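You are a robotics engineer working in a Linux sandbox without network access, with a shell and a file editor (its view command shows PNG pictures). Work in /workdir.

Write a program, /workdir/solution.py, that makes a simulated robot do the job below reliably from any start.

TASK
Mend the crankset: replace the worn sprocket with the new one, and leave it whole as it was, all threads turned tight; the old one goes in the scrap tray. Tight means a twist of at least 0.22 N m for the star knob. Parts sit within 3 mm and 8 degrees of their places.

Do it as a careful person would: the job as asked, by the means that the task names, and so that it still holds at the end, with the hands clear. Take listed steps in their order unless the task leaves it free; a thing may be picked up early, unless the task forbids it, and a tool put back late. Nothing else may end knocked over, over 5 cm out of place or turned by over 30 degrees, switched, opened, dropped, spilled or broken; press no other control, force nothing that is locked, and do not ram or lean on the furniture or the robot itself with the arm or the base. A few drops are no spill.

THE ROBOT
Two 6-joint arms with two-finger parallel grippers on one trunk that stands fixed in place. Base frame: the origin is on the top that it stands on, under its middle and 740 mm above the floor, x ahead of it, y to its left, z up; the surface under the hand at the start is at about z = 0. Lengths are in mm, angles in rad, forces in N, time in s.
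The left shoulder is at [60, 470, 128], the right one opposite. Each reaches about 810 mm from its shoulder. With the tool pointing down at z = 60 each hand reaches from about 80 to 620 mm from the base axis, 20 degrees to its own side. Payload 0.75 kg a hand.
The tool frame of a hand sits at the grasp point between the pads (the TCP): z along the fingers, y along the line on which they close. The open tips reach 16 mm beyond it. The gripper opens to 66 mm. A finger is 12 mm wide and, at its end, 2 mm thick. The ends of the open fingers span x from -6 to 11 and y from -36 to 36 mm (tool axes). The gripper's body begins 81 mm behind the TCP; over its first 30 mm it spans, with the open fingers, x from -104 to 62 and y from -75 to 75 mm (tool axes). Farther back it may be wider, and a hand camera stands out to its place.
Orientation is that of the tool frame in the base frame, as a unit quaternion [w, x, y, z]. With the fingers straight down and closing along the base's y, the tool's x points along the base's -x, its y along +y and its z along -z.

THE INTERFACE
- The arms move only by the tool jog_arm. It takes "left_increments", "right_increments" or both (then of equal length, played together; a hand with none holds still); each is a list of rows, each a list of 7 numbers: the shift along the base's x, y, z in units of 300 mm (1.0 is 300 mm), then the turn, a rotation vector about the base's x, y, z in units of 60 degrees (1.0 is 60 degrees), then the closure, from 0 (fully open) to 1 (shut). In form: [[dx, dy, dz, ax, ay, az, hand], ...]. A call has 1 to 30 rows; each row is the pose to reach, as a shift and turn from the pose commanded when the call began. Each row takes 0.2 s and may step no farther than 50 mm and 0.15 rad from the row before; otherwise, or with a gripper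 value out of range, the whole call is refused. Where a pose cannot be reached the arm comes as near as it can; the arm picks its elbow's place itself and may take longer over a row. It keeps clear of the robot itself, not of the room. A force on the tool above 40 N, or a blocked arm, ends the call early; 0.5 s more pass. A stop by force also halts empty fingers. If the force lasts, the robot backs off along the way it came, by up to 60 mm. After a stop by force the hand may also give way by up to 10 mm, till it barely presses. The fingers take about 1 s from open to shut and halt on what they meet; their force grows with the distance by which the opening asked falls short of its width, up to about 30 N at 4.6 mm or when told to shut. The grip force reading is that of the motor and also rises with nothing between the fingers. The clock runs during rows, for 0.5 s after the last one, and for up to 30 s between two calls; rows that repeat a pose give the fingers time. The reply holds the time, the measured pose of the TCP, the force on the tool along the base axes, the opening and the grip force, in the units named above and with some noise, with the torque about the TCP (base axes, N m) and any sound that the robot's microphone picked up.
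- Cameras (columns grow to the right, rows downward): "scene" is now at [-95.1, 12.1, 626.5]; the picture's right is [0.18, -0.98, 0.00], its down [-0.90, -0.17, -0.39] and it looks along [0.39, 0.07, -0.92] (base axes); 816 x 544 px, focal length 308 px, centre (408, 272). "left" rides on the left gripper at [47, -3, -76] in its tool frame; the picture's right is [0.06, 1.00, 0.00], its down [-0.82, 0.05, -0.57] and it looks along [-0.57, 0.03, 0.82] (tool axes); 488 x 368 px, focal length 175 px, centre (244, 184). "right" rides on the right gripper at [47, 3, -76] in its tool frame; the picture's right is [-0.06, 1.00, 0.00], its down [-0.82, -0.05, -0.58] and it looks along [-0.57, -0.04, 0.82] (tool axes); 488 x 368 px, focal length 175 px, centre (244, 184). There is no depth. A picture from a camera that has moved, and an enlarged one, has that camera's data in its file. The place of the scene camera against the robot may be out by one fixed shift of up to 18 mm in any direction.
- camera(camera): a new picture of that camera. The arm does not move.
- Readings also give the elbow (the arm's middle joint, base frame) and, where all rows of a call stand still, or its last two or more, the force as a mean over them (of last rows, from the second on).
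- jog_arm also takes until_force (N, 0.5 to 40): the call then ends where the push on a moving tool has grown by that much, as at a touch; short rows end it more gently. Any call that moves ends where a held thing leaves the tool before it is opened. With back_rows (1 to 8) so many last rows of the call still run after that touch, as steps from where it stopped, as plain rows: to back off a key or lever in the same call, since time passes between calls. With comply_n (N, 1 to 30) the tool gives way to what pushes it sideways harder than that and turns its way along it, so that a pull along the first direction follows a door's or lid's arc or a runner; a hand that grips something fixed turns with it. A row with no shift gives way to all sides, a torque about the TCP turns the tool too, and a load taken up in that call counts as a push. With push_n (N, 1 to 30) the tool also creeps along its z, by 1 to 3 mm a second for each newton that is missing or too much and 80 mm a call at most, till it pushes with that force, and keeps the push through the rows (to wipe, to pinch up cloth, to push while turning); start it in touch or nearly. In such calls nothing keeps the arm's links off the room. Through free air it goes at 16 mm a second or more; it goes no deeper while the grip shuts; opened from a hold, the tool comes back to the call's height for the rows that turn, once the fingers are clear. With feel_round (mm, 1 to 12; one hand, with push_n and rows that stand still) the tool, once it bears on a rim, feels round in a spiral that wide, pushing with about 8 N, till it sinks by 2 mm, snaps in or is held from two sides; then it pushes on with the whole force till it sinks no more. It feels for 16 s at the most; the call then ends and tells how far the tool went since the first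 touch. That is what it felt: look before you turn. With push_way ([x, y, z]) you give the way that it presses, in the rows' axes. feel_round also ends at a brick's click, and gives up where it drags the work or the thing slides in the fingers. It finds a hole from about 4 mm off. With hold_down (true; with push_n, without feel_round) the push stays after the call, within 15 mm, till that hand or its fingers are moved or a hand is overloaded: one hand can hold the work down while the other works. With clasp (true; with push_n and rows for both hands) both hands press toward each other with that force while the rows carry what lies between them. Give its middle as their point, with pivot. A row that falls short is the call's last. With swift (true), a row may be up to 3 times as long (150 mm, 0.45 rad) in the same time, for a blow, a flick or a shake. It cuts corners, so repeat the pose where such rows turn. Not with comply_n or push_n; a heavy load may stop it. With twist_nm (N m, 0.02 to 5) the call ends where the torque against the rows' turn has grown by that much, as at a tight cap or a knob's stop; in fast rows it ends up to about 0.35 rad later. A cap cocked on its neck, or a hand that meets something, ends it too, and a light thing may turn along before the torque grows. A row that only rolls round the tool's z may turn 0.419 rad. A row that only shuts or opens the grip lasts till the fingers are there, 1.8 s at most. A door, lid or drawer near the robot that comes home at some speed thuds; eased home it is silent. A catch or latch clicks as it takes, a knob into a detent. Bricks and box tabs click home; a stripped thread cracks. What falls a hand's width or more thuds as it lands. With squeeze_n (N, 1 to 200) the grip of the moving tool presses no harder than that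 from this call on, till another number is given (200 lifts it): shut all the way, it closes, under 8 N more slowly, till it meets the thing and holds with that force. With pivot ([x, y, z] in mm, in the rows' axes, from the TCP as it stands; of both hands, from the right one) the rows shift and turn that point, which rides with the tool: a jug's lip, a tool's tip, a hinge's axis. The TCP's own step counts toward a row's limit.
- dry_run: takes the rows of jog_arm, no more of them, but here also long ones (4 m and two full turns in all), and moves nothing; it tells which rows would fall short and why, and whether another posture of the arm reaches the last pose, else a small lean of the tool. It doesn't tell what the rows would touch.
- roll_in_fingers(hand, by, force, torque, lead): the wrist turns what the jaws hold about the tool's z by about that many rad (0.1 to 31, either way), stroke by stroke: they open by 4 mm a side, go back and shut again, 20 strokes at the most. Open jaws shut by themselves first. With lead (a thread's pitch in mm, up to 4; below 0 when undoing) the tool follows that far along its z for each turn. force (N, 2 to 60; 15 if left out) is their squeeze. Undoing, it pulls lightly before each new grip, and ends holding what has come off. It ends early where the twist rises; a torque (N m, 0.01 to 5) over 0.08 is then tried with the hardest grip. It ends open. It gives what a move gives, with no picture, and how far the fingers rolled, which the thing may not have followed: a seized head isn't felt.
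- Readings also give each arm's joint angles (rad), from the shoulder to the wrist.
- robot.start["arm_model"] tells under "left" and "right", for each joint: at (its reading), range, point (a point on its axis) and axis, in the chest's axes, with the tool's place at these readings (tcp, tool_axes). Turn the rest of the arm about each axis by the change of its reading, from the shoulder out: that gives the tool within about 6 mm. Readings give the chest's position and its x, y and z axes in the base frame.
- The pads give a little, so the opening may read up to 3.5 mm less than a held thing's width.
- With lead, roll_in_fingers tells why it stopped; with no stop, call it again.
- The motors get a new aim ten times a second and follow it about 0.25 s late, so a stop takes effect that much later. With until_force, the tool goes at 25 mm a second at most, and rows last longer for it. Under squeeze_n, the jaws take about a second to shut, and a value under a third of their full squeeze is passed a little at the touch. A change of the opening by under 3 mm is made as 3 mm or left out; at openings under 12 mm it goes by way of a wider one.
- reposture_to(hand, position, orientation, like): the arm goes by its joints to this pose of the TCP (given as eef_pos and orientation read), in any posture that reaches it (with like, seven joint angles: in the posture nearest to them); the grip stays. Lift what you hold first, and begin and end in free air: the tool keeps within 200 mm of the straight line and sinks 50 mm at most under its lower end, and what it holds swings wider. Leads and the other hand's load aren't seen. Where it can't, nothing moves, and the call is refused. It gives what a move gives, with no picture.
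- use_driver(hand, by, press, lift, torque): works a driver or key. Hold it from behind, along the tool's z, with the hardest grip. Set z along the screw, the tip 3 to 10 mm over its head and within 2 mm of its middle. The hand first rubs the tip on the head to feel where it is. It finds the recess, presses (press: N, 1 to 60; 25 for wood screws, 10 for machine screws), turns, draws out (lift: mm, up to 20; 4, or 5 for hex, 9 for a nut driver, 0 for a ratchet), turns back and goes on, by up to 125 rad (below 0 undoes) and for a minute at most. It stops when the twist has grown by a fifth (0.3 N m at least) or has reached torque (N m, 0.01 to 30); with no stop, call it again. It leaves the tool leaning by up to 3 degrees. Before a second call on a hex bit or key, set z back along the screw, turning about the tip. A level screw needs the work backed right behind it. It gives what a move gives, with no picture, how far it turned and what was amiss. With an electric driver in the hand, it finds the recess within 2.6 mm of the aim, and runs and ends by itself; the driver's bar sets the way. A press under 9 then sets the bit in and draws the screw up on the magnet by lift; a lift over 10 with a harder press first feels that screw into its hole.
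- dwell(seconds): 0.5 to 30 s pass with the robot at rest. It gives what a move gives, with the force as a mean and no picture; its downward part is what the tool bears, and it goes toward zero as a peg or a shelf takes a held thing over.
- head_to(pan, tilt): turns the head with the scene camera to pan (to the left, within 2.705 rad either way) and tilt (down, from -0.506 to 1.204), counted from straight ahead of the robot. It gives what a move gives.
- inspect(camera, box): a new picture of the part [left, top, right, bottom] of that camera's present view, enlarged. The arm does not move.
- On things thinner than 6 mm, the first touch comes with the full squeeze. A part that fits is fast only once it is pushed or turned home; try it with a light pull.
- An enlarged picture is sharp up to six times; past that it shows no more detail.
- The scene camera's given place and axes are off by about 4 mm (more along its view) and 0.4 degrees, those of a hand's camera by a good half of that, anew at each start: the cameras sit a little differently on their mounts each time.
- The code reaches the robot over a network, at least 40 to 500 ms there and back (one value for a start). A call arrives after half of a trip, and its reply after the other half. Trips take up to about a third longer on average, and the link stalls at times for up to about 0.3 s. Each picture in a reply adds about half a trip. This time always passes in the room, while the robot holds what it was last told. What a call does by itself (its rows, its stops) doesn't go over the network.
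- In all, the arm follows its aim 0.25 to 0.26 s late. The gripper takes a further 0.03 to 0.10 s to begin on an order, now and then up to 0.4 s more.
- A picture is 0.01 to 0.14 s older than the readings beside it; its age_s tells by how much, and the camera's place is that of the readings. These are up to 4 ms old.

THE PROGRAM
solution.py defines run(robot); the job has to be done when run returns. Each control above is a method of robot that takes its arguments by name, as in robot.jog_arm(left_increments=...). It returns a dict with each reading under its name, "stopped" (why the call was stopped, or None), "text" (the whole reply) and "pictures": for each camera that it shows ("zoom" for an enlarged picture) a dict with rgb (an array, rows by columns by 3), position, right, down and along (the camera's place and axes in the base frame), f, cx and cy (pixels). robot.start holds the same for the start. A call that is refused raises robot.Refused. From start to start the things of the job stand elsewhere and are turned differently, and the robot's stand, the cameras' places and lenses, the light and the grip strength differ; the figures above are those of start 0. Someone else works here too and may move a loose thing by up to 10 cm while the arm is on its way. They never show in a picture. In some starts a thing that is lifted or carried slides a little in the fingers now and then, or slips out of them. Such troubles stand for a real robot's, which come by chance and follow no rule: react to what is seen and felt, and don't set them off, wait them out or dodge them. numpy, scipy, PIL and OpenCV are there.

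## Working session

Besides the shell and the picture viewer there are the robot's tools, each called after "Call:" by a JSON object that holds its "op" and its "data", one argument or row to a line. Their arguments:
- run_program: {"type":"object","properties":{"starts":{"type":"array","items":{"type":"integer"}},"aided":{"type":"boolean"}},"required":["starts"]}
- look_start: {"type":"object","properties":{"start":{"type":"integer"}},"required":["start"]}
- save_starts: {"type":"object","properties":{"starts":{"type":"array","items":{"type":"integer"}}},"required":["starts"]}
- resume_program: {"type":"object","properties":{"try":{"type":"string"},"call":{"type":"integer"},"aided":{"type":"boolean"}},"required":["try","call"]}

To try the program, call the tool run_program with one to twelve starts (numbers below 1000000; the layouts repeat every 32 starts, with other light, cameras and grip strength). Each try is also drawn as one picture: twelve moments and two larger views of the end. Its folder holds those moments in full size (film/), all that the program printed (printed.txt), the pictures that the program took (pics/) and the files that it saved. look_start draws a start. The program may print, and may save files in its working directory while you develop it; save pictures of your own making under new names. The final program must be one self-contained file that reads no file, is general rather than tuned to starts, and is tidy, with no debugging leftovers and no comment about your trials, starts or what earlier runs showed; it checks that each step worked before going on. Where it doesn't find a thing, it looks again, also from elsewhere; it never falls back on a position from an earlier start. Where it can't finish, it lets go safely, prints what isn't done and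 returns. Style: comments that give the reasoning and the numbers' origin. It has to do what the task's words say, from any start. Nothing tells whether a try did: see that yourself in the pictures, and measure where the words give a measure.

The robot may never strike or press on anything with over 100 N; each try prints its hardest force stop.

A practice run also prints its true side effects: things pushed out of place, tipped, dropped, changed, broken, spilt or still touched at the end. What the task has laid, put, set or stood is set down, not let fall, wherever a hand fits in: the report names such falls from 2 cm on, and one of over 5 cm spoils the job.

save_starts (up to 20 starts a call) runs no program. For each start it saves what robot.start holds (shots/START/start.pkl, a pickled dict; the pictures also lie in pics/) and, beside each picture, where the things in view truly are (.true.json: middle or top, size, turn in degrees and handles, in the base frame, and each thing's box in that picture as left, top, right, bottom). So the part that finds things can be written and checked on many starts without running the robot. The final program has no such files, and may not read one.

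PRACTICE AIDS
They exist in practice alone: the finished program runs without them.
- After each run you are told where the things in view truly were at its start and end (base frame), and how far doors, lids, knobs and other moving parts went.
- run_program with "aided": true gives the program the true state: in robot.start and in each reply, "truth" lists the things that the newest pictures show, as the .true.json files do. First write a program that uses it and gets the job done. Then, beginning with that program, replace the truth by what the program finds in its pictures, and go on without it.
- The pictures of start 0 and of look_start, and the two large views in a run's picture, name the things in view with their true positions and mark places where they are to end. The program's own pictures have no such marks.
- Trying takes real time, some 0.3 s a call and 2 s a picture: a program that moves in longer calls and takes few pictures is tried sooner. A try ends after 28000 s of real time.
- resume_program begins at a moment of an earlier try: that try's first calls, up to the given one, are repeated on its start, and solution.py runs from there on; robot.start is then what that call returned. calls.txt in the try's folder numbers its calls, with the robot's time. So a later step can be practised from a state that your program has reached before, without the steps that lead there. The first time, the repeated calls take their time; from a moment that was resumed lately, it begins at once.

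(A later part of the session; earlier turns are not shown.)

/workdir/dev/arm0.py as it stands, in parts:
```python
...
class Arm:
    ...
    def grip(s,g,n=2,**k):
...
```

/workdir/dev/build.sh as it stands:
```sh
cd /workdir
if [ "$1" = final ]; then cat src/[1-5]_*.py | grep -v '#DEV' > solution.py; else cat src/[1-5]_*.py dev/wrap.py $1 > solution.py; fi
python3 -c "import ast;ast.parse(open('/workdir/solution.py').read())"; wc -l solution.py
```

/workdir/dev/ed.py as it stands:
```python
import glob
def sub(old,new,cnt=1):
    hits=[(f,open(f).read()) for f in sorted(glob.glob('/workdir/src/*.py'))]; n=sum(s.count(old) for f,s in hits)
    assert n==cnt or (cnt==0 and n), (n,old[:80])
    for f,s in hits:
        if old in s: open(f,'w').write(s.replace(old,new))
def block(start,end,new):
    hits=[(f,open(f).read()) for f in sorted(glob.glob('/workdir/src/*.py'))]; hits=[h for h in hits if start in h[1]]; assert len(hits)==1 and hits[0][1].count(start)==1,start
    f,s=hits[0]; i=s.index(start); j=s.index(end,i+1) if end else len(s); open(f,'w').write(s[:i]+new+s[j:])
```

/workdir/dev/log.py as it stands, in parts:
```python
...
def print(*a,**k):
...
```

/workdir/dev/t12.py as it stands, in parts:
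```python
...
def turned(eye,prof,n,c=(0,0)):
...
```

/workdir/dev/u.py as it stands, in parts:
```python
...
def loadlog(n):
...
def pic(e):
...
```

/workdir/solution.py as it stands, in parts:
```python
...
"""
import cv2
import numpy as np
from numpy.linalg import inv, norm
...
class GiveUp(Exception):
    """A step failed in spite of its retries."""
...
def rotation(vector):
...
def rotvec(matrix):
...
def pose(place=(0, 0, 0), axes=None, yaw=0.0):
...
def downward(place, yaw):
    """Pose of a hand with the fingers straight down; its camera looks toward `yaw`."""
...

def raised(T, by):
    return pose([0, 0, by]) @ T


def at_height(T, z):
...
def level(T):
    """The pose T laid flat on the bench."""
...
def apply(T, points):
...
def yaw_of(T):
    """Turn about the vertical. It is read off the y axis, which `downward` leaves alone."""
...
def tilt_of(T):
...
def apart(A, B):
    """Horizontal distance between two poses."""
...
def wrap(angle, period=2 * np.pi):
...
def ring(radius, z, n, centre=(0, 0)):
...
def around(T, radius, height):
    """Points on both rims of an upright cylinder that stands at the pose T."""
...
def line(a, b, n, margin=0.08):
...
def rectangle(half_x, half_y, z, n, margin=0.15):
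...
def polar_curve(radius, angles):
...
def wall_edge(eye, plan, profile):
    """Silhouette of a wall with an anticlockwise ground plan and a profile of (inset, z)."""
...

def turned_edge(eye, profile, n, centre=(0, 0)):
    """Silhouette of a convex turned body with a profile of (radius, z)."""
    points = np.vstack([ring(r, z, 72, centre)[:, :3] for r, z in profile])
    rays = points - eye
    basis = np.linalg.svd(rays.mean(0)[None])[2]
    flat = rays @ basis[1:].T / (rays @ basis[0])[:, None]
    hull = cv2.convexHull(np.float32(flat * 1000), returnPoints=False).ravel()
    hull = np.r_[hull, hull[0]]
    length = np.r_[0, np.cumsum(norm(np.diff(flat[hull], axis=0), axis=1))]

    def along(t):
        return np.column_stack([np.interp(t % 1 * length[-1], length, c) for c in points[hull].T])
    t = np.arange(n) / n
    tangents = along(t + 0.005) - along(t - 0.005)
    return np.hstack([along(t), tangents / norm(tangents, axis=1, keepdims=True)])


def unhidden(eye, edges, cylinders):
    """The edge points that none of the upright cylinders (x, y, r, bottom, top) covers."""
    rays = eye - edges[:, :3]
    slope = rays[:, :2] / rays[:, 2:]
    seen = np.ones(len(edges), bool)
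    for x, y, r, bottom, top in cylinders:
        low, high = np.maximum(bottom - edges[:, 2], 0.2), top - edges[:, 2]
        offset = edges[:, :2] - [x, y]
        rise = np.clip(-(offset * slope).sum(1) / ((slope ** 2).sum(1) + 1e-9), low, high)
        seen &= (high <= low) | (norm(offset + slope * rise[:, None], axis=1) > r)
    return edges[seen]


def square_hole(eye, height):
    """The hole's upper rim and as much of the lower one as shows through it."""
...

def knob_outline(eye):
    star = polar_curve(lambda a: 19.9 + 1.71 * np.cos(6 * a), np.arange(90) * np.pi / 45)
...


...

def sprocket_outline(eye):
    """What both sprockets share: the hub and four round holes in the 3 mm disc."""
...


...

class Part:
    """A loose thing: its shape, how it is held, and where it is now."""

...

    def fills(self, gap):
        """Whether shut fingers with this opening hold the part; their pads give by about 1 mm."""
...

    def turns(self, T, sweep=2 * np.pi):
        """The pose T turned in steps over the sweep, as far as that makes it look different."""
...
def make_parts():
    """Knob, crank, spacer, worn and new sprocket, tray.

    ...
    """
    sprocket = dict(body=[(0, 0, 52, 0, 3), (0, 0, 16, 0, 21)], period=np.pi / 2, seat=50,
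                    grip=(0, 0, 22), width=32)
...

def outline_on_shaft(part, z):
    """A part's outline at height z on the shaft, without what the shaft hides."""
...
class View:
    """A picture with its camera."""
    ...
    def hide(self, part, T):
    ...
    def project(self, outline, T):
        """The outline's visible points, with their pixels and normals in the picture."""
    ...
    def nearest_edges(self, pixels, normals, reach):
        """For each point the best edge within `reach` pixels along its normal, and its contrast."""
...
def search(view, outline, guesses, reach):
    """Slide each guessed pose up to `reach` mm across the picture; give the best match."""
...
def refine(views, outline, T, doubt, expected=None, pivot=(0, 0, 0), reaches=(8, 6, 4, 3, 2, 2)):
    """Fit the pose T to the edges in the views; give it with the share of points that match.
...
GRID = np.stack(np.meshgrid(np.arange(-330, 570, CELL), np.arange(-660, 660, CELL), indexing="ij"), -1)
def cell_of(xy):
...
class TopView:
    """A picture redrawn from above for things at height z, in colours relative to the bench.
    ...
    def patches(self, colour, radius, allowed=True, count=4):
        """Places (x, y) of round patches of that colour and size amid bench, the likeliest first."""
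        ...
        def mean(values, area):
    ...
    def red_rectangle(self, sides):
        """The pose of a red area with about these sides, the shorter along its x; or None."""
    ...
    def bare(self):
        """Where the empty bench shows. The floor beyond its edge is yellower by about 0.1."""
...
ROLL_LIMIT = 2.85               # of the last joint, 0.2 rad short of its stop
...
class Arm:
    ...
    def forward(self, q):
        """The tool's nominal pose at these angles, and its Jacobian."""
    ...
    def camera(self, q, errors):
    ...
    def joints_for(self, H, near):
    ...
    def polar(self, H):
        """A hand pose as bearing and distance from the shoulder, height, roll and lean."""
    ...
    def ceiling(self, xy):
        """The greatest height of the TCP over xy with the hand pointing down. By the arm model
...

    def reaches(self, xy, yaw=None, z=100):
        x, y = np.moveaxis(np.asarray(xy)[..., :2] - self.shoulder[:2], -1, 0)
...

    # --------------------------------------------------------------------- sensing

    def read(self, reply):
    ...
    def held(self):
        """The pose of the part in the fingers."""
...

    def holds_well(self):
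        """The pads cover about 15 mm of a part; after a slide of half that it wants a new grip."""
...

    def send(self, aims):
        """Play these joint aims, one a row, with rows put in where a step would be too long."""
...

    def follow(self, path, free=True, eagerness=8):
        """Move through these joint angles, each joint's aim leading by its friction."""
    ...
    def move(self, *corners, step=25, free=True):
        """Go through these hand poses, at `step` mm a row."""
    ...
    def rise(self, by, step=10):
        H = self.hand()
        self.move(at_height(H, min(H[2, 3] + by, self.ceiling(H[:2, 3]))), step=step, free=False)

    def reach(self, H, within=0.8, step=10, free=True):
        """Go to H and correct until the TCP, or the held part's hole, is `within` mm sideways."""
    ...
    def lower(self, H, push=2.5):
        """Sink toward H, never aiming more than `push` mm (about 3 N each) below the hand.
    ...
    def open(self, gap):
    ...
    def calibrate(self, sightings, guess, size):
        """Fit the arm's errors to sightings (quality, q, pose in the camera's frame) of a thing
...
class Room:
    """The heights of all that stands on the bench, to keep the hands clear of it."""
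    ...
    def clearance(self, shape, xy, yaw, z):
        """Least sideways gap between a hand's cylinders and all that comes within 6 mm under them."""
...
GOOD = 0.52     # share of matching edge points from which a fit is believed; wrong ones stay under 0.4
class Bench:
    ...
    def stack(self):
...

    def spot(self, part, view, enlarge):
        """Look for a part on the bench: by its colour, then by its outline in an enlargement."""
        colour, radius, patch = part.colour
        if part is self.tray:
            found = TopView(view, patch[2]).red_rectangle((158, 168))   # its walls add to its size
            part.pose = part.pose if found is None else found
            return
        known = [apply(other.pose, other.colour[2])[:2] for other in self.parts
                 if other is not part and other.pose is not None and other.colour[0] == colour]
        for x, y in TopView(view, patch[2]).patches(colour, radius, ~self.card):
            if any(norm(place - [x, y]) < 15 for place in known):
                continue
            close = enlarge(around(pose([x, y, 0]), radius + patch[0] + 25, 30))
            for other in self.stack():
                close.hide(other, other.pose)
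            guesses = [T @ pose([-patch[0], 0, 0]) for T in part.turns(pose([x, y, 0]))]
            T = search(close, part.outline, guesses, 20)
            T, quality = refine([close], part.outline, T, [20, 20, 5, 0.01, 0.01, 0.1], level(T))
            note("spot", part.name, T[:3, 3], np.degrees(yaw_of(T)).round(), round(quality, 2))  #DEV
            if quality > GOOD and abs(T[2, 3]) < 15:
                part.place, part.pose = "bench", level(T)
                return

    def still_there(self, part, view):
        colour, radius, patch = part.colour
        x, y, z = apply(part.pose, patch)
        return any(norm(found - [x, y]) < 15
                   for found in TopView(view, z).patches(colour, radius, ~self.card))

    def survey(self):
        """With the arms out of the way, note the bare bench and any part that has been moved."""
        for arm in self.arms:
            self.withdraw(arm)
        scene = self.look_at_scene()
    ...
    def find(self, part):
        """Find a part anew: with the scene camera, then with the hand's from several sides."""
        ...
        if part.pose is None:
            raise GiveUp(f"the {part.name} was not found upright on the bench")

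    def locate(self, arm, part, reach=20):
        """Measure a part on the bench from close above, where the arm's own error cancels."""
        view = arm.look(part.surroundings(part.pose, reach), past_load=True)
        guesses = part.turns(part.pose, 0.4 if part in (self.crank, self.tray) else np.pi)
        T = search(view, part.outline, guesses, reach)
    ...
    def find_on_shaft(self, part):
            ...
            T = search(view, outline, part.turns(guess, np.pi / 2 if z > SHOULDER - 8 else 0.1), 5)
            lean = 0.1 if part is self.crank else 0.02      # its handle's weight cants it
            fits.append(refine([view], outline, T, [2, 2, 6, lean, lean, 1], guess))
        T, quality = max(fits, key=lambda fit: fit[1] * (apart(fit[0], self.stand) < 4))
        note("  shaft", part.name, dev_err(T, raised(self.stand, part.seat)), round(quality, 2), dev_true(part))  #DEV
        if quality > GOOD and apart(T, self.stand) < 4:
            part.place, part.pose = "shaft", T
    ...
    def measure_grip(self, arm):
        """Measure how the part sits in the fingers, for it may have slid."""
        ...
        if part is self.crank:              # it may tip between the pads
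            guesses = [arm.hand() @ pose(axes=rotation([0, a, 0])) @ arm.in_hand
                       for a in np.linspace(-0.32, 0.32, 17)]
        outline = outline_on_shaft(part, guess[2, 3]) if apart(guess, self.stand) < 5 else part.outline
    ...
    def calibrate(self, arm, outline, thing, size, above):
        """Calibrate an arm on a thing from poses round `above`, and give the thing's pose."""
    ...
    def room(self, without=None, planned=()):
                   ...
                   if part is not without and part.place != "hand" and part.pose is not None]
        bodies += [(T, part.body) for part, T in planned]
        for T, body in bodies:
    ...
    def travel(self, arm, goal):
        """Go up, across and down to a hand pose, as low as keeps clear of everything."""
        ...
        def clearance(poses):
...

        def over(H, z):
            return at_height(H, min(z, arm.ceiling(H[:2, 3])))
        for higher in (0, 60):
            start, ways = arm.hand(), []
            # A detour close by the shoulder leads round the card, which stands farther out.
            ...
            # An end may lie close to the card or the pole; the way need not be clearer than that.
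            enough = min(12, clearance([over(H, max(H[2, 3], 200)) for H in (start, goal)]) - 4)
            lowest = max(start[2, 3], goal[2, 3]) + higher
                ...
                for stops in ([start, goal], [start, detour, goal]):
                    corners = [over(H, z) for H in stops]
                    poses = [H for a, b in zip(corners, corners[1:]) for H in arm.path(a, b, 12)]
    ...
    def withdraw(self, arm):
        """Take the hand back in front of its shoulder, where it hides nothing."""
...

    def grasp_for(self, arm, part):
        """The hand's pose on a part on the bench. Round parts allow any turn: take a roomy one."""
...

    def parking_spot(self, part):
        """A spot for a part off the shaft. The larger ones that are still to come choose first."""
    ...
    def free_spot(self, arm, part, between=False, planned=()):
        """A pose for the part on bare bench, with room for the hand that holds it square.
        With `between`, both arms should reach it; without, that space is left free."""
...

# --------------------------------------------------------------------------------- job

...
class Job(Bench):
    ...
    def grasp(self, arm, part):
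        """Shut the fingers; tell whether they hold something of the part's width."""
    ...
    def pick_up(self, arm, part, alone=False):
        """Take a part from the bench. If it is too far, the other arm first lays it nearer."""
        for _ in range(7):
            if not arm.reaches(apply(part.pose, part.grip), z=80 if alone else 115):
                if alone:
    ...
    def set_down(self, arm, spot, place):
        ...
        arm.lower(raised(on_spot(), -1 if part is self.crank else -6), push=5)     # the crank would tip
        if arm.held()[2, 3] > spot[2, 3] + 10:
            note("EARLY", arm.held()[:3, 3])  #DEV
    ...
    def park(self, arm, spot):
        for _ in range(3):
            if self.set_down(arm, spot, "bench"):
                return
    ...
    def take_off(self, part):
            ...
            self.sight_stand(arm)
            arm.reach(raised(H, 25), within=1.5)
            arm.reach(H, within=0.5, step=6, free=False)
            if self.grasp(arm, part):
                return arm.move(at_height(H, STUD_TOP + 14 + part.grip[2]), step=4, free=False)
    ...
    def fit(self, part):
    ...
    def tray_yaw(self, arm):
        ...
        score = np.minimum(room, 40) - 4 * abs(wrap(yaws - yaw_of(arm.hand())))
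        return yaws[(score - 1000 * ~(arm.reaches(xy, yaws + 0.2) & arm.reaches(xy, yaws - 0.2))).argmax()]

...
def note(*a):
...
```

View /workdir/dev/m.png

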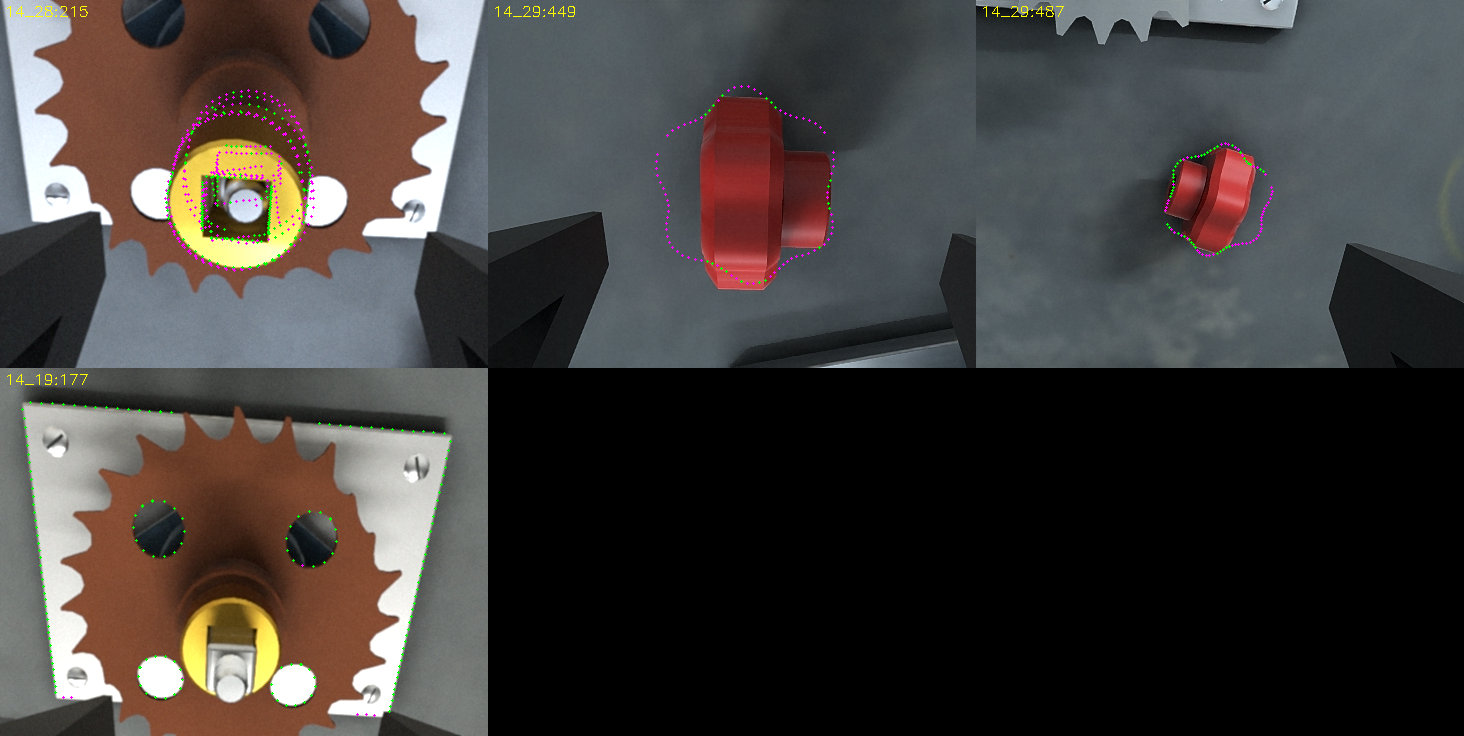

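```bash
cd /workdir && cp -r src src_v14 && cd dev && cat > e32.py <<'EOF'
from ed import *
# ---- geometry
sub('''def raised(T, by):''','''def leaning(angle):
    """A turn that tips what is upright toward +x."""
    return pose(axes=rotation([0, angle, 0]))


def raised(T, by):''')
sub('''arm.hand() @ pose(axes=rotation([0, a, 0])) @ arm.in_hand
                       for a in''','''arm.hand() @ leaning(a) @ arm.in_hand for a in''')
# ---- shapes
block('''def turned_edge(''','''def unhidden(''','''def turned(profile, centre=(0, 0)):
    """Corner points of a turned body with a profile of (radius, z)."""
    return np.vstack([ring(r, z, 72, centre)[:, :3] for r, z in profile])


def silhouette(eye, solids, n):
    """The joint outline of convex solids, given by their corners, with up to n points on each."""
    basis = np.linalg.svd(solids[0].mean(0, keepdims=True) - eye)[2]

    def flat(points):
        rays = (points - eye) @ basis.T
        return np.float32(1000 * rays[:, 1:] / rays[:, :1])
    hulls = [points[cv2.convexHull(flat(points), returnPoints=False).ravel()] for points in solids]
    edges = []
    for hull in hulls:
        loop = np.vstack([hull, hull[:1]])
        length = np.r_[0, np.cumsum(norm(np.diff(flat(loop), axis=0), axis=1))]
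        places = (np.arange(n) / n + [[-0.005], [0], [0.005]]) % 1 * length[-1]
        behind, points, ahead = np.dstack([np.interp(places, length, c) for c in loop.T])
        others = [flat(other) for other in hulls if other is not hull]
        seen = [all(cv2.pointPolygonTest(other, p, False) < 0 for other in others)
                for p in flat(points).tolist()]
        edges.append(np.hstack([points, (ahead - behind) / norm(ahead - behind, axis=1)[:, None]])[seen])
    return np.vstack(edges)


''')
block('''def knob_outline(''','''def sprocket_outline(''','''STAR = polar_curve(lambda a: 19.9 + 1.71 * np.cos(6 * a), np.arange(-7, 83) * np.pi / 45)
STAR_PROFILE = [(2, 12.7), (0, 14.7), (0, 26.2), (1.1, 27.7)]
# Each two opposite lobes of the knob make one convex solid.
LOBES = [np.vstack([STAR.reshape(2, 3, 15, 6)[:, k, :, :3].reshape(-1, 3) * (1 - inset / 20) + [0, 0, z]
                    for inset, z in STAR_PROFILE]) for k in range(3)]
STEM = turned([(10.3, 0), (10.9, 0.6), (10.9, 14)])
SPACER = turned([(12, 0), (13.05, 1), (13.05, 17), (12, 18)])
BOSS = turned([(13.2, 0), (13.8, 0.6), (13.8, 15.4), (13.2, 16)])
BAR = np.array([(x, y, z) for x in (5, 105) for y in (-8.7, 8.7) for z in (4, 13.6)])
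HANDLE = turned([(10.3, 17.8), (11.2, 48.8), (10.3, 62.2), (8.8, 66)], (99.2, 0))


def knob_outline(eye):
    return wall_edge(eye, STAR, STAR_PROFILE)


def spacer_outline(eye):
    return np.vstack([square_hole(eye, 18), silhouette(eye, [SPACER], 56)])


def crank_outline(eye):
    bar = np.vstack([line((18, -8.7, 0), (80, -8.7, 0), 16), line((80, 8.7, 0), (18, 8.7, 0), 16)])
    return np.vstack([square_hole(eye, 16), wall_edge(eye, bar, [(0, 4), (0, 13.6)]),
                      silhouette(eye, [BOSS], 48), silhouette(eye, [HANDLE], 60)])


''')
block('''class Part:''','''    def fills(self''','''# A way to grip: the hand's pose about the grip point, and how much clearance in mm it is
# worth to avoid it. With `then`, it only serves to lay the part down again in that posture.
Hold = namedtuple("Hold", "hand cost then")


class Posture:
    """How a part looks and is held when it stands upright."""

    def __init__(self, outline, body, period, colour, grip=(0, 0, 0), width=0):
        self.outline = outline
        self.body = np.array(body, float)   # upright cylinders (x, y, r, bottom, top)
        self.period = period                # the turn after which it looks the same
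        self.colour = colour                # its colour patch: name, radius, place on the part
        self.grip = np.array(grip, float)   # where the TCP goes
        self.width = width                  # between the fingers
        self.round = period < np.pi         # whether they may close on it from any side
        self.frame = np.eye(4)              # the part's own frame in that of the posture
        # A leaning or reversed hand still gets at a part that lies close to the robot.
        self.holds = []
        for yaw in np.arange(0, 24, 1 if self.round else 12) * np.pi / 12:
            for lean in (0, 0.3, -0.3):
                hand, askew = pose(yaw=yaw) @ leaning(lean) @ downward(0, 0), abs(wrap(yaw, period))
                odd = lean or askew > 2
                self.holds.append(Hold(hand, 25 + 20 * abs(lean), self) if odd else Hold(hand, 4 * askew, None))


class Fallen(Posture):
    """The same for a part that has tipped over about its own x axis, in a level frame on the
    bench in which its top points toward +x. It is gripped along that axis at `middle`."""

    def __init__(self, upright, solids, middle, width, tilt, side=1, righted=None):
        frame = leaning(tilt) @ pose(yaw=side * np.pi / 2) @ inv(pose(middle))
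        frame = raised(frame, -apply(frame, np.vstack(solids))[:, 2].min())
        solids, body = [apply(frame, points) for points in solids], []
        for x, y, r, bottom, top in upright.body:
            points = around(frame @ pose([x, y, bottom]), r, top - bottom)
            centre = points.mean(0)[:2]
            body.append((*centre, norm(points[:, :2] - centre, axis=1).max(), 0, points[:, 2].max()))
        colour, radius, patch = upright.colour
        copies = 6 if tilt > 3 else 1       # the knob on its head shows all its lobes again
        super().__init__(lambda eye: silhouette(eye, solids, 60), body, 2 * np.pi / copies,
                         (colour, radius, apply(frame, patch)), apply(frame, middle), width)
        self.round, self.frame = False, frame
        # The hand takes it leaning one way and sets it down leaning the other. Its body stays
        # 15 mm off the bench at 40 degrees toward its long side and 50 toward the camera.
        righted = righted or upright
        turn, back = tilt - tilt_of(righted.frame), (0, 0, max(20 - self.grip[2], 0))
        self.holds = [Hold(pose(yaw=k * self.period) @ leaning(share * turn) @ downward(back, yaw), cost, then)
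                      for k in range(copies) for yaw, share, cost, then in
                      ((0, 4 / 9, 0, righted), (np.pi, 5 / 9, 3, righted), (0, 0, 14, self), (np.pi, 0, 14, self))]


class Part:
    """A loose thing and where it is now. It has the attributes of its present posture."""

    def __init__(self, name, seat, *postures):
        self.name = name
        self.seat = seat                    # height of its underside on the shaft
        self.postures = postures
        self.posture = self.upright = postures[0]
        self.pose = None
        self.spot = None                    # a free place for it on the bench
        self.place = "bench"                # or "shaft", "hand", "tray"

    def __getattr__(self, name):
        return getattr(self.posture, name)

''')
block('''    sprocket = dict(body''','''def outline_on_shaft''','''    knob = Posture(knob_outline, [(0, 0, 22, 13, 28), (0, 0, 11, 0, 13)], np.pi / 3,
                   ("red", 19, (0, 0, 22)), (0, 0, 21), 41)
    bar = [(x, 0, 11, 3, 14) for x in range(20, 95, 10)]
    crank = Posture(crank_outline, [(0, 0, 14, 0, 16), (100, 0, 12, 3, 66), *bar], 2 * np.pi,
                    ("yellow", 11, (100, 0, 45)), (50, 0, 19), 18)
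    spacer = Posture(spacer_outline, [(0, 0, 13, 0, 18)], np.pi / 2,
                     ("yellow", 12, (0, 0, 12)), (0, 0, 19), 26)
    worn, new = [Posture(outline, [(0, 0, 52, 0, 3), (0, 0, 16, 0, 21)], np.pi / 2,
                         (colour, 46, (0, 0, 3)), (0, 0, 22), 32)
                 for outline, colour in ((sprocket_outline, "rust"), (new_sprocket_outline, "steel"))]
    walls = [(x, y, 6, 0, 32) for x, y in rectangle(72, 77, 0, 16, 0)[:, :2]]
    # A knob that has fallen lies on its rim, on rim and stem (1.02 rad), or on its head.
    by_lobes = knob, [STEM, *LOBES], (0, 0, 20.5), 42
    on_rim = Fallen(*by_lobes, np.pi / 2)
    by_handle = crank, [BOSS, BAR, HANDLE], (99.2, 0, 42), 22, np.pi / 2
    return (Part("star knob", 105, knob, on_rim, Fallen(*by_lobes, 1.02), Fallen(*by_lobes, np.pi, 1, on_rim)),
            Part("crank", 89, crank, Fallen(*by_handle, 1), Fallen(*by_handle, -1)),
            Part("spacer", 71, spacer, Fallen(spacer, [SPACER], (0, 0, 11), 26, np.pi / 2)),
            Part("worn sprocket", 50, worn), Part("new sprocket", 50, new),
            Part("scrap tray", 0, Posture(tray_outline, walls, np.pi, ("red", 74, (0, 0, 16)))))


''')
sub('''import cv2
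import numpy''','''from collections import namedtuple

import cv2
import numpy''')
# ---- arm
block('''    def reaches(self''','''    # --------------------------------------------------------------------- sensing''','''    def over(self, H, z):
        """The upright hand over H at height z, or as near that as it gets."""
        return downward([*H[:2, 3], min(z, self.ceiling(H[:2, 3]))], yaw_of(H))

    def reaches(self, xy, yaw=None, z=100, spare=0.0):
        """A quick test for many upright poses at once, with `spare` rad of roll left over."""
        x, y = np.moveaxis(np.asarray(xy)[..., :2] - self.shoulder[:2], -1, 0)
        within = (np.hypot(x, y) > 105) & (self.ceiling(xy) > z)
        return within if yaw is None else within & (abs(wrap(yaw - np.arctan2(y, x))) < ROLL_LIMIT - spare)

    def can_take(self, H):
        """The full test of a pose: the wrist well away from its stops and from stretching out,
        and the robot's own word that it stays clear of its body, also 5 mm lower."""
        bearing, _, _, roll, *_ = self.polar(H)
        above = self.joints_for(self.over(H, 220), np.r_[bearing * self.axes[0, 2], 0, 1.8, 0, 1.4, roll])
        q = self.joints_for(raised(H, -5), above)
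        if not (abs(q[3]) < 1.15 and 0.4 < q[4] < 2.05 and max(abs(q[5]), abs(roll)) < ROLL_LIMIT):
            return False
        rows = self.rows([*np.linspace(self.aim, above, 9), *np.linspace(above, q, 3)])
        return "12 (" not in self.robot.dry_run(**rows)["text"]     # it lists the rows that fall short

    def shape(self, gap=None, H=downward(0, 0)):
        """The hand at H, with its load, as upright cylinders (x, y, radius, bottom)."""
        g = (max(self.gap, 66 * (1 - self.closure)) if gap is None else gap) / 2
        finger = [(0, g + 3, 8, 16), (0, g + 8, 13, 2), (-5, g + 14, 20, -18), (-5, g + 30, 26, -40)]
        body = [(0, 0, 40, -55), (45, 0, 22, -62), (-45, 0, 28, -78), (-80, 0, 28, -78)]
        body += [(0, 0, 40, z) for z in (-110, -165, -220)]
        discs = [(H, disc) for disc in body + [(x, s * y, r, z) for x, y, r, z in finger for s in (1, -1)]]
        if self.part:
            discs += [(H @ self.in_hand, disc) for disc in self.part.body[:, :4]]
        cylinders = []
        for T, (x, y, r, z) in discs:
            x, y, z = apply(T, (x, y, z))
            cylinders.append((x, y, r, z - r * np.sin(tilt_of(T))))
        return cylinders

''')
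block('''    def send(self, aims):''','''    def follow(self''','''    def rows(self, aims):
        """These joint aims as the argument of a move."""
        start = self.forward(self.aim)[0]
        rows = [np.r_[(T - start)[:3, 3] / 300, rotvec(T[:3, :3] @ start[:3, :3].T) * 3 / np.pi, self.closure]
                for T in (self.forward(aim)[0] for aim in aims)]
        return {f"{self.side}_increments": np.array(rows).tolist()}

    def send(self, aims):
        """Play these joint aims, with rows put in where a step is too long. Tell if all were played."""
        rows, last = [], self.aim
        for aim in aims:
            step = inv(self.forward(last)[0]) @ self.forward(aim)[0]
            most = 0.4 if np.array_equal(aim[:5], last[:5]) else 0.14
            count = 1 + int(max(norm(step[:3, 3]) / 45, norm(rotvec(step)) / most))
            rows += list(np.linspace(last, aim, count + 1)[1:])
            last = aim
        for call in np.array_split(rows, (len(rows) + 29) // 30):
            reply = self.robot.jog_arm(**self.rows(call))
            self.read(reply)
            self.aim = call[-1]
            # Even a push of 40 N leaves the joints within 0.06 rad of their aims.
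            cut_short = reply["stopped"] or "out of reach" in reply["text"] or \\
                abs(self.aim - self.q)[:5].max() > 0.12
            if cut_short:
                note("STOPPED", reply["stopped"], [l for l in reply["text"].splitlines() if "out of" in l], self.hand()[:3, 3], (self.aim - self.q) * 1e3)  #DEV
                self.aim, self.aim_known = self.q.copy(), False
            if self.part and self.gap < 0.5 * self.part.width:
                raise Lost
            if cut_short:
                return False
        return True

''')
sub('''        self.move(at_height(H, min(H[2, 3] + by, self.ceiling(H[:2, 3]))), step=step, free=False)''',
    '''        self.move(at_height(H, self.over(H, H[2, 3] + by)[2, 3]), step=step, free=False)''')
# ---- bench
block('''    def spot(self''','''    def still_there''','''    def spot(self, part, view, enlarge):
        """Look for a part on the bench: by its colour, then by its outline in an enlargement."""
        colour, radius, patch = part.upright.colour
        if part is self.tray:
            found = TopView(view, patch[2]).red_rectangle((158, 168))   # its walls add to its size
            part.pose = part.pose if found is None else found
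            return
        eye = view.pose[:3, 3]

        def in_line(point, z):
            return (eye + (point - eye) * (z - eye[2]) / (point[2] - eye[2])) * [1, 1, 0]
        known = [in_line(apply(other.pose, other.colour[2]), patch[2]) for other in self.parts[:5]
                 if other is not part and other.pose is not None and other.colour[0] == colour]
        places = [np.r_[xy, patch[2]] for xy in TopView(view, patch[2]).patches(colour, radius, ~self.card)
                  if all(norm(other[:2] - xy) > 15 for other in known)]
        closeups, best = {}, (GOOD, part.posture, part.pose)
        for part.posture, (k, place) in product(part.postures, enumerate(places)):
            if k not in closeups:
                closeups[k] = enlarge(around(pose(in_line(place, 10)), radius + patch[0] + 25, 30))
                for other in self.stack():
                    closeups[k].hide(other, other.pose)
            x, y, z = part.colour[2]
            guesses = [T @ pose([-x, -y, 0]) for T in part.turns(pose(in_line(place, z)))]
            T = search(closeups[k], part.outline, guesses, 20)
            T, quality = refine([closeups[k]], part.outline, T, [20, 20, 5, 0.01, 0.01, 0.1], level(T))
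            note("spot", part.name, round(np.degrees(tilt_of(part.frame))), T[:3, 3], np.degrees(yaw_of(T)).round(), round(quality, 2))  #DEV
            if quality > best[0] and abs(T[2, 3]) < 15:
                best = quality, part.posture, level(T)
            if best[0] > 0.85:              # no wrong posture fits that well
                break
        _, part.posture, part.pose = best

''')
sub('''from collections import namedtuple
''','''from collections import namedtuple
from itertools import product
''')
sub('''was not found upright on the bench''','''was not found lying where it can be taken''')
sub('''0.4 if part in (self.crank, self.tray) else np.pi)''','''np.pi if part.period < np.pi else 0.4)''')
sub('''            lean = 0.1 if part is self.crank else 0.02      # its handle's weight cants it
            fits.append(refine([view], outline, T, [2, 2, 6, lean, lean, 1], guess))
        T, quality = max(fits, key=lambda fit: fit[1] * (apart(fit[0], self.stand) < 4))''','''            # A part that sticks part way is canted, and so is the crank by its handle's weight.
            lean = 0.1 if part is self.crank or z > part.seat else 0.02
            fits.append(refine([view], outline, T, [2, 2, 6, lean, lean, 1], guess))
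        T, quality = max(fits, key=lambda fit: fit[1] * (apart(fit[0], self.stand) < 5))''')
sub('''apart(T, self.stand) < 4:''','''apart(T, self.stand) < 5:''')
sub('''
        def over(H, z):
            return at_height(H, min(z, arm.ceiling(H[:2, 3])))
''','')
sub('''[over(H, max(''','''[arm.over(H, max(''')
sub('''[over(H, z) for''','''[arm.over(H, z) for''')
block('''    def grasp_for(self''','''    def parking_spot''','''    def hold_for(self, arm, part):
        """The roomiest hold on a part on the bench that the arm can take, and the hand's pose."""
        room, place, yaw = self.room(without=part), apply(part.pose, part.grip), yaw_of(part.pose)

        def cost(hold):
            clear = room.clearance(arm.shape(part.width + 20, hold.hand), place[:2], yaw, place[2])
            turn = abs(wrap(yaw + yaw_of(hold.hand) - yaw_of(arm.hand())))
            return hold.cost - min(clear, 20) + 2 * turn * part.round
        for hold in sorted(part.holds, key=cost):
            H = pose(place, yaw=yaw) @ hold.hand
            if arm.can_take(H):
                note("  grasp", "ODD" if hold.then else "", round(np.degrees(np.pi - tilt_of(H))), hold.cost, "room", room.clearance(arm.shape(part.width + 20, hold.hand), place[:2], yaw, place[2]).round())  #DEV
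                return hold, H
        raise GiveUp(f"the {part.name} lies where the hand cannot get at it")

''')
block('''        """A pose for the part on bare bench''','''# --------------------------------------------------------------------------------- job''','''        """A pose for the part on bare bench, with room for the hand as it holds it now and as it
        will take it again. With `between`, both arms should reach it; without, that space is left free."""
        rebuilt = [(other, raised(self.stand, other.seat)) for other in (self.new, self.crank, self.knob)]
        room = self.room(part, [*rebuilt, *planned])
        xy = GRID[::3, ::3].reshape(-1, 2)
        xy = xy[arm.reaches(xy, z=140) & self.bare[cell_of(xy)] & (abs(xy[:, 1]) < abs(arm.shoulder[1]))]
        xy, yaws = xy[:, None], np.arange(12) * np.pi / 6
        under_grip = pose(part.grip * [-1, -1, 0])
        hands = [raised(part.holds[0].hand, part.grip[2])] + ([arm.placing(under_grip)] if arm.part else [])
        load = [(x - part.grip[0], y, r, 0) for x, y, r, _, _ in part.body]
        gap = room.clearance(sum((arm.shape(part.width + 20, H) for H in hands), load), xy, yaws, 0)
        margin = Room([], ~self.bare).clearance(load, xy, yaws, 0)
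        least = np.minimum(gap, margin + 4)
        # Clearance counts most; then a short way, and keeping off the arm's own foot.
        score = 4 * np.minimum(least, 12) + np.minimum(least, 28) - 3 * abs(wrap(yaws - yaw_of(self.stand)))
        stretch = norm(xy - arm.shoulder[:2], axis=2)
        score -= 0.1 * norm(xy - self.stand[:2, 3], axis=2) + 0.3 * np.maximum(245 - stretch, 0)
        shared = self.other(arm).reaches(xy, z=150)
        score += 45 * shared if between else -0.2 * np.maximum(150 - abs(xy[..., 1]), 0)
        usable = np.all([least >= 2] + [arm.reaches(xy, yaws + yaw_of(H), spare=0.3) for H in hands], axis=0)
        while usable.any():
            i, j = np.unravel_index(np.where(usable, score, -np.inf).argmax(), score.shape)
            place = pose([*xy[i, 0], 0], yaw=yaws[j])
            if all(arm.can_take(place @ H) for H in hands):
                note("spot for", part.name, xy[i, 0], np.degrees(yaws[j]).round(), gap[i, j].round(), margin[i, j].round())  #DEV
                return place @ under_grip
            usable[norm(xy - xy[i], axis=2)[:, 0] < 35, j] = False
        raise GiveUp(f"there is no room on the bench for the {part.name}")


''')
sub('''        bodies += [(T, part.body) for part, T in planned]''','''        bodies += [(T, part.upright.body) for part, T in planned]''')
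sub('''    def holds_well(self):''','''    def placing(self, spot):
        """The hand's pose that puts its part on a spot. With a round part the hand takes the spot's turn."""
        hand = inv(self.in_hand)
        return spot @ pose(yaw=-yaw_of(hand) * self.part.round) @ hand

    def holds_well(self):''')
# ---- job
block('''        for _ in range(7):
            if not arm.reaches''','''        if arm.held()[2, 3] > spot[2, 3] + 10:''','''        for _ in range(12):
            if not arm.reaches(apply(part.pose, part.grip), z=80 if alone else 115):
                if alone:
                    raise GiveUp(f"the {part.name} lies out of reach")
                self.survey()
                other = self.other(arm)
                self.pick_up(other, part, alone=True)
                self.park(other, self.free_spot(other, part, between=True))
                self.survey()
                continue
            if not arm.calibrated:
                above = arm.over(self.hold_for(arm, part)[1], 80)
                part.pose = self.calibrate(arm, part.outline, part.pose, 30, above)
            elif not arm.aim_known:
                self.withdraw(arm)
            hold, H = self.hold_for(arm, part)
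            arm.closure, yaw = 1 - (part.width + 20) / 66, yaw_of(part.pose)
            self.travel(arm, H @ pose([0, 0, -50]))
            if not (arm.calibrated and self.locate(arm, part)):
                self.find(part)
                continue
            yaw += 0 if part.round else wrap(yaw_of(part.pose) - yaw, part.period)
            goal = pose(apply(part.pose, part.grip), yaw=yaw) @ hold.hand
            if apart(goal, H) > 15:
                continue
            arm.reach(goal @ pose([0, 0, -28]), within=1.5)
            arm.reach(goal, step=6, free=False)
            if norm((goal - arm.hand())[:3, 3]) > 7 or not self.grasp(arm, part):
                arm.open(part.width + 20)
                arm.rise(45)
                continue
            part.spot = pose([*part.pose[:2, 3], 0], yaw=yaw_of(goal if part.round else part.pose))
            arm.rise(25, step=6)
            if not hold.then:
                return
            arm.rise(20)
            arm.in_hand = arm.in_hand @ part.frame @ inv(hold.then.frame)
            part.posture = hold.then
            self.park(arm, self.free_spot(arm, part))
        raise GiveUp(f"the {part.name} could not be picked up")

    def set_down(self, arm, spot, place):
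        """Lower the held part onto a spot till it bears, and let go unless it bore too early."""
        part = arm.part
        self.travel(arm, raised(arm.placing(spot), 25))
        if tilt_of(arm.hand()) > np.pi - 0.25:      # the outlines are those seen from above
            self.measure_grip(arm)
        H = arm.placing(spot)
        arm.reach(raised(H, 7), within=2, step=6, free=False)
        arm.lower(raised(H, -1 if part is self.crank else -6), push=5)      # the crank would tip
''')
sub('''            arm.reach(raised(H, 25), within=1.5)
            arm.reach(H, within=0.5, step=6, free=False)
''','''            arm.reach(raised(H, 25), within=1.5)
            arm.reach(raised(H, higher), within=0.5, step=6, free=False)
''')
sub('''        for _ in range(3):
            arm.closure = 1 - (part.width + 20) / 66''','''        for higher in (2, 5, 0):            # rather too high than on the next part down
            arm.closure = 1 - (part.width + 20) / 66''')
sub('''~(arm.reaches(xy, yaws + 0.2) & arm.reaches(xy, yaws - 0.2))''','''~arm.reaches(xy, yaws, spare=0.2)''')
EOF
python3 e32.py && bash build.sh && cat > t24.py <<'EOF'
from u import *
exec(open('/workdir/solution.py').read())
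np.set_printoptions(precision=2)
knob,crank,spacer,worn,new,tray=make_parts()
def view(L,i):
    e=L[i]; v=View(pic(e)); v.pose=e[3]['T']; v.open=np.unpackbits(e[3]['open'])[:v.open.size].reshape(v.open.shape); return v
if __name__=='__main__':
    L=loadlog('14_29'); ims=[]
    for i in (449,453,487,492,499):
        v=view(L,i); o=[]
        for knob.posture in knob.postures:
            T=search(v,knob.outline,knob.turns(level(L[i][3]['fits'][-1][0])),20)
            T,q=refine([v],knob.outline,T,[20,20,5,.01,.01,.1],level(T)); o.append(f'{q:.2f} {T[:3,3].round()}')
            if knob.posture is knob.postures[1]:
                im=pic(L[i])['rgb'][:368,:488,::-1].copy()
                for u_ in v.project(knob.outline,T)[1]: cv2.circle(im,tuple(int(round(c)) for c in u_),0,(0,255,0),-1)
                ims.append(im)
        print(i,*o)
    cv2.imwrite('m.png',cv2.resize(np.hstack([ims[0][60:310,150:400],ims[2][70:320,110:360]]),None,fx=2.5,fy=2.5))
    # spacer outline
    cases=[]
    for d in sorted(glob.glob('/workdir/runs/01[34]_*')):
        L=pickle.load(open(d+'/log.pkl','rb'))
        for l in open(d+'/out.txt'):
            w=l.split()
            if len(w)>2 and w[1] in('locate','grip','shaft') and w[2]=='spacer':
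                T,_,g=L[int(w[0])][3]['fits'][0]
                if g.mean()>.62: cases.append((w[1],view(L,int(w[0])),T))
    for r in (11.6,12,12.3,12.6):
        def f(eye):
            e=ring(r,18,48); return e[e[:,:2]@eye[:2]>0]
        o={}
        for k,v,T in cases:
            p,px,n=v.project(f,T)
            if len(p):
                found,c=v.nearest_edges(px,n,5); m=((found-px)*n).sum(1); o.setdefault(k,[]).append((np.median(m),np.mean((abs(m)<1)&(c>0))))
        print(r,{k:np.r_[np.mean(x,0),np.std(x,0)[0]].round(2) for k,x in o.items()})
EOF
python3 t24.py
```

```text
1815 solution.py
449 0.21 [ 44. 186.  -7.] 0.67 [ 44. 183.   1.] 0.31 [ 44. 182.   9.] 0.30 [ 46. 190.  -5.]
453 0.33 [ 44. 185.  -1.] 0.61 [ 45. 182.   2.] 0.42 [ 46. 183.   2.] 0.37 [ 50. 189.   0.]
487 0.44 [ 43. 183.  -1.] 0.63 [ 41. 182.  -5.] 0.50 [ 41. 180.  -1.] 0.40 [ 37. 181.  -3.]
492 0.37 [ 43. 183.  -4.] 0.54 [ 42. 182.  -3.] 0.46 [ 42. 183.  -5.] 0.30 [ 39. 182.   0.]
499 0.36 [ 41. 190.  -0.] 0.56 [ 42. 184.  -1.] 0.67 [ 44. 186.   1.] 0.32 [ 34. 191.   1.]
11.6 {'grip': array([-3.9 ,  0.04,  0.5 ]), 'locate': array([-3.78,  0.01,  0.49]), 'shaft': array([-2.85,  0.01,  0.38])}
12 {'grip': array([-0.78,  0.59,  0.44]), 'locate': array([-1.53,  0.14,  0.53]), 'shaft': array([-0.93,  0.58,  0.35])}
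12.3 {'grip': array([1.6 , 0.16, 0.45]), 'locate': array([0.12, 0.81, 0.54]), 'shaft': array([0.47, 0.71, 0.36])}
12.6 {'grip': array([-0.1 ,  0.01,  4.08]), 'locate': array([0.19, 0.1 , 2.16]), 'shaft': array([-0.38,  0.01,  1.27])}
```

View /workdir/dev/m.png

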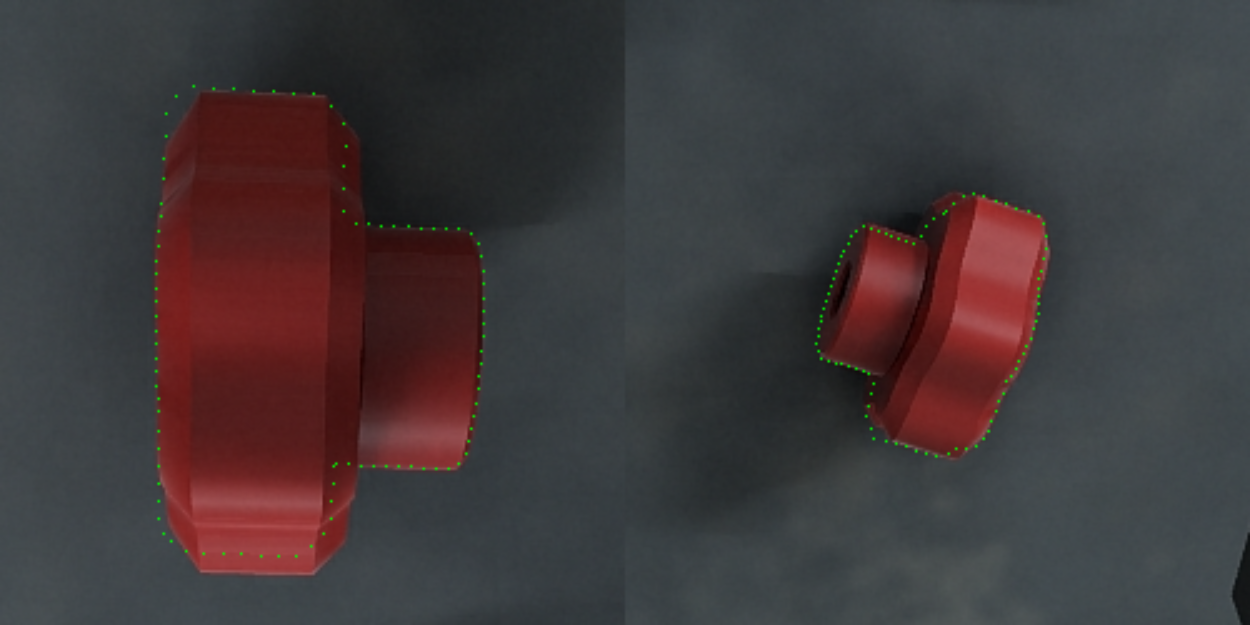

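```bash
cd /workdir/dev && cat > t25.py <<'EOF'
from t24 import *
L=loadlog('14_29'); V=[view(L,i) for i in (449,487,492,453)]
knob.posture=knob.postures[1]; Ts=[]
for v,i in zip(V,(449,487,492,453)):
    T=search(v,knob.outline,knob.turns(level(L[i][3]['fits'][-1][0])),20); Ts.append(refine([v],knob.outline,T,[20,20,5,.01,.01,.1],level(T))[0])
def model(p):
    R,A,z1,i1,z2,z3,i4,z4,i5,sr,roll=p
    star=polar_curve(lambda a:R+A*np.cos(6*a),np.arange(-7,83)*np.pi/45)
    prof=[(i1,z1),(0,z2),(0,z3),(i4,z4),(i5,28)]
    lob=[apply(pose(yaw=roll/20),np.vstack([star.reshape(2,3,15,6)[:,k,:,:3].reshape(-1,3)*(1-i/20)+[0,0,z] for i,z in prof])) for k in range(3)]
    return Fallen(knob.upright,[turned([(sr-.7,0),(sr,.7),(sr,14)]),*lob],(0,0,20),42,np.pi/2).outline
p=np.array([19.9,1.71,11.5,3.5,14.2,24.6,3.5,27.3,9,10.9,0]); 
def score(p,keep=False):
    o=model(p); s=0; qs=[]
    for k,v in enumerate(V):
        T,q=refine([v],o,Ts[k],[20,20,1,.03,.03,.1],level(Ts[k]),reaches=(8,5,3,2) if keep else (3,2))
        if keep: Ts[k]=T
        _,px,n=v.project(o,T); f,c=v.nearest_edges(px,n,4); m=np.where(c>0,((f-px)*n).sum(1),4); s+=np.mean(np.log(1+(m/.7)**2)); qs.append(q)
    return s+((p[0]-19.9)/.5)**2*.1,np.round(qs,2)
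for roll in (-2,0,2): p[-1]=roll; print(roll,score(p))
p[-1]=0
for step in (.8,.5,.3,.15,.1):
    best=score(p,True)[0]; best=score(p)[0]
    for j in range(len(p)):
        for d in (step,-step):
            for _ in range(4):
                t=p.copy(); t[j]+=d; s=score(t)[0]
                if s<best: best,p=s,t
                else: break
    print(p,score(p),[round(T[2,3],1) for T in Ts])
ims=[]
for i,v,T in zip((449,487),V,Ts):
    im=pic(L[i])['rgb'][:,:,::-1].copy(); ims.append(im)
    for u_ in v.project(model(p),T)[1]: cv2.circle(im,tuple(int(round(c)) for c in u_),0,(0,255,0),-1)
cv2.imwrite('m.png',cv2.resize(np.hstack([ims[0][60:310,150:400],ims[1][70:320,110:360]]),None,fx=2,fy=2))
EOF
time python3 t25.py
```

```text
-2 (np.float64(4.9417707895651075), array([0.61, 0.48, 0.55, 0.51]))
0 (np.float64(4.53340228377816), array([0.59, 0.59, 0.55, 0.55]))
2 (np.float64(3.82351966850721), array([0.56, 0.72, 0.71, 0.66]))
[19.9   1.71 11.5   3.5  15.   24.6   3.5  28.1   9.   10.9   3.2 ] (np.float64(3.233144673021438), array([0.66, 0.66, 0.76, 0.75])) [np.float64(1.2), np.float64(-0.0), np.float64(0.0), np.float64(0.1)]
[19.9   1.71 11.    3.5  15.   24.6   3.5  28.1   9.   10.9   4.7 ] (np.float64(1.8854074358956385), array([0.92, 0.87, 0.92, 0.82])) [np.float64(-0.1), np.float64(0.3), np.float64(0.2), np.float64(0.1)]
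[20.2   1.71 11.    2.6  15.   24.6   3.8  28.1   9.   11.2   5.  ] (np.float64(1.397106636099396), array([0.95, 0.92, 0.91, 0.95])) [np.float64(-0.4), np.float64(0.1), np.float64(0.0), np.float64(0.0)]
[20.2   1.71 11.15  2.6  15.   24.6   3.8  28.1   9.   11.05  4.85] (np.float64(1.2896160153981504), array([0.91, 0.93, 0.89, 0.96])) [np.float64(-1.2), np.float64(-0.2), np.float64(-0.3), np.float64(-0.2)]
[20.2   1.71 11.05  2.6  15.   24.6   3.8  27.9   9.   11.05  4.85] (np.float64(1.267842940945738), array([0.89, 0.93, 0.9 , 0.98])) [np.float64(-0.9), np.float64(0.0), np.float64(-0.2), np.float64(0.0)]
real	0m6.761s
user	0m6.790s
sys	0m0.144s
```

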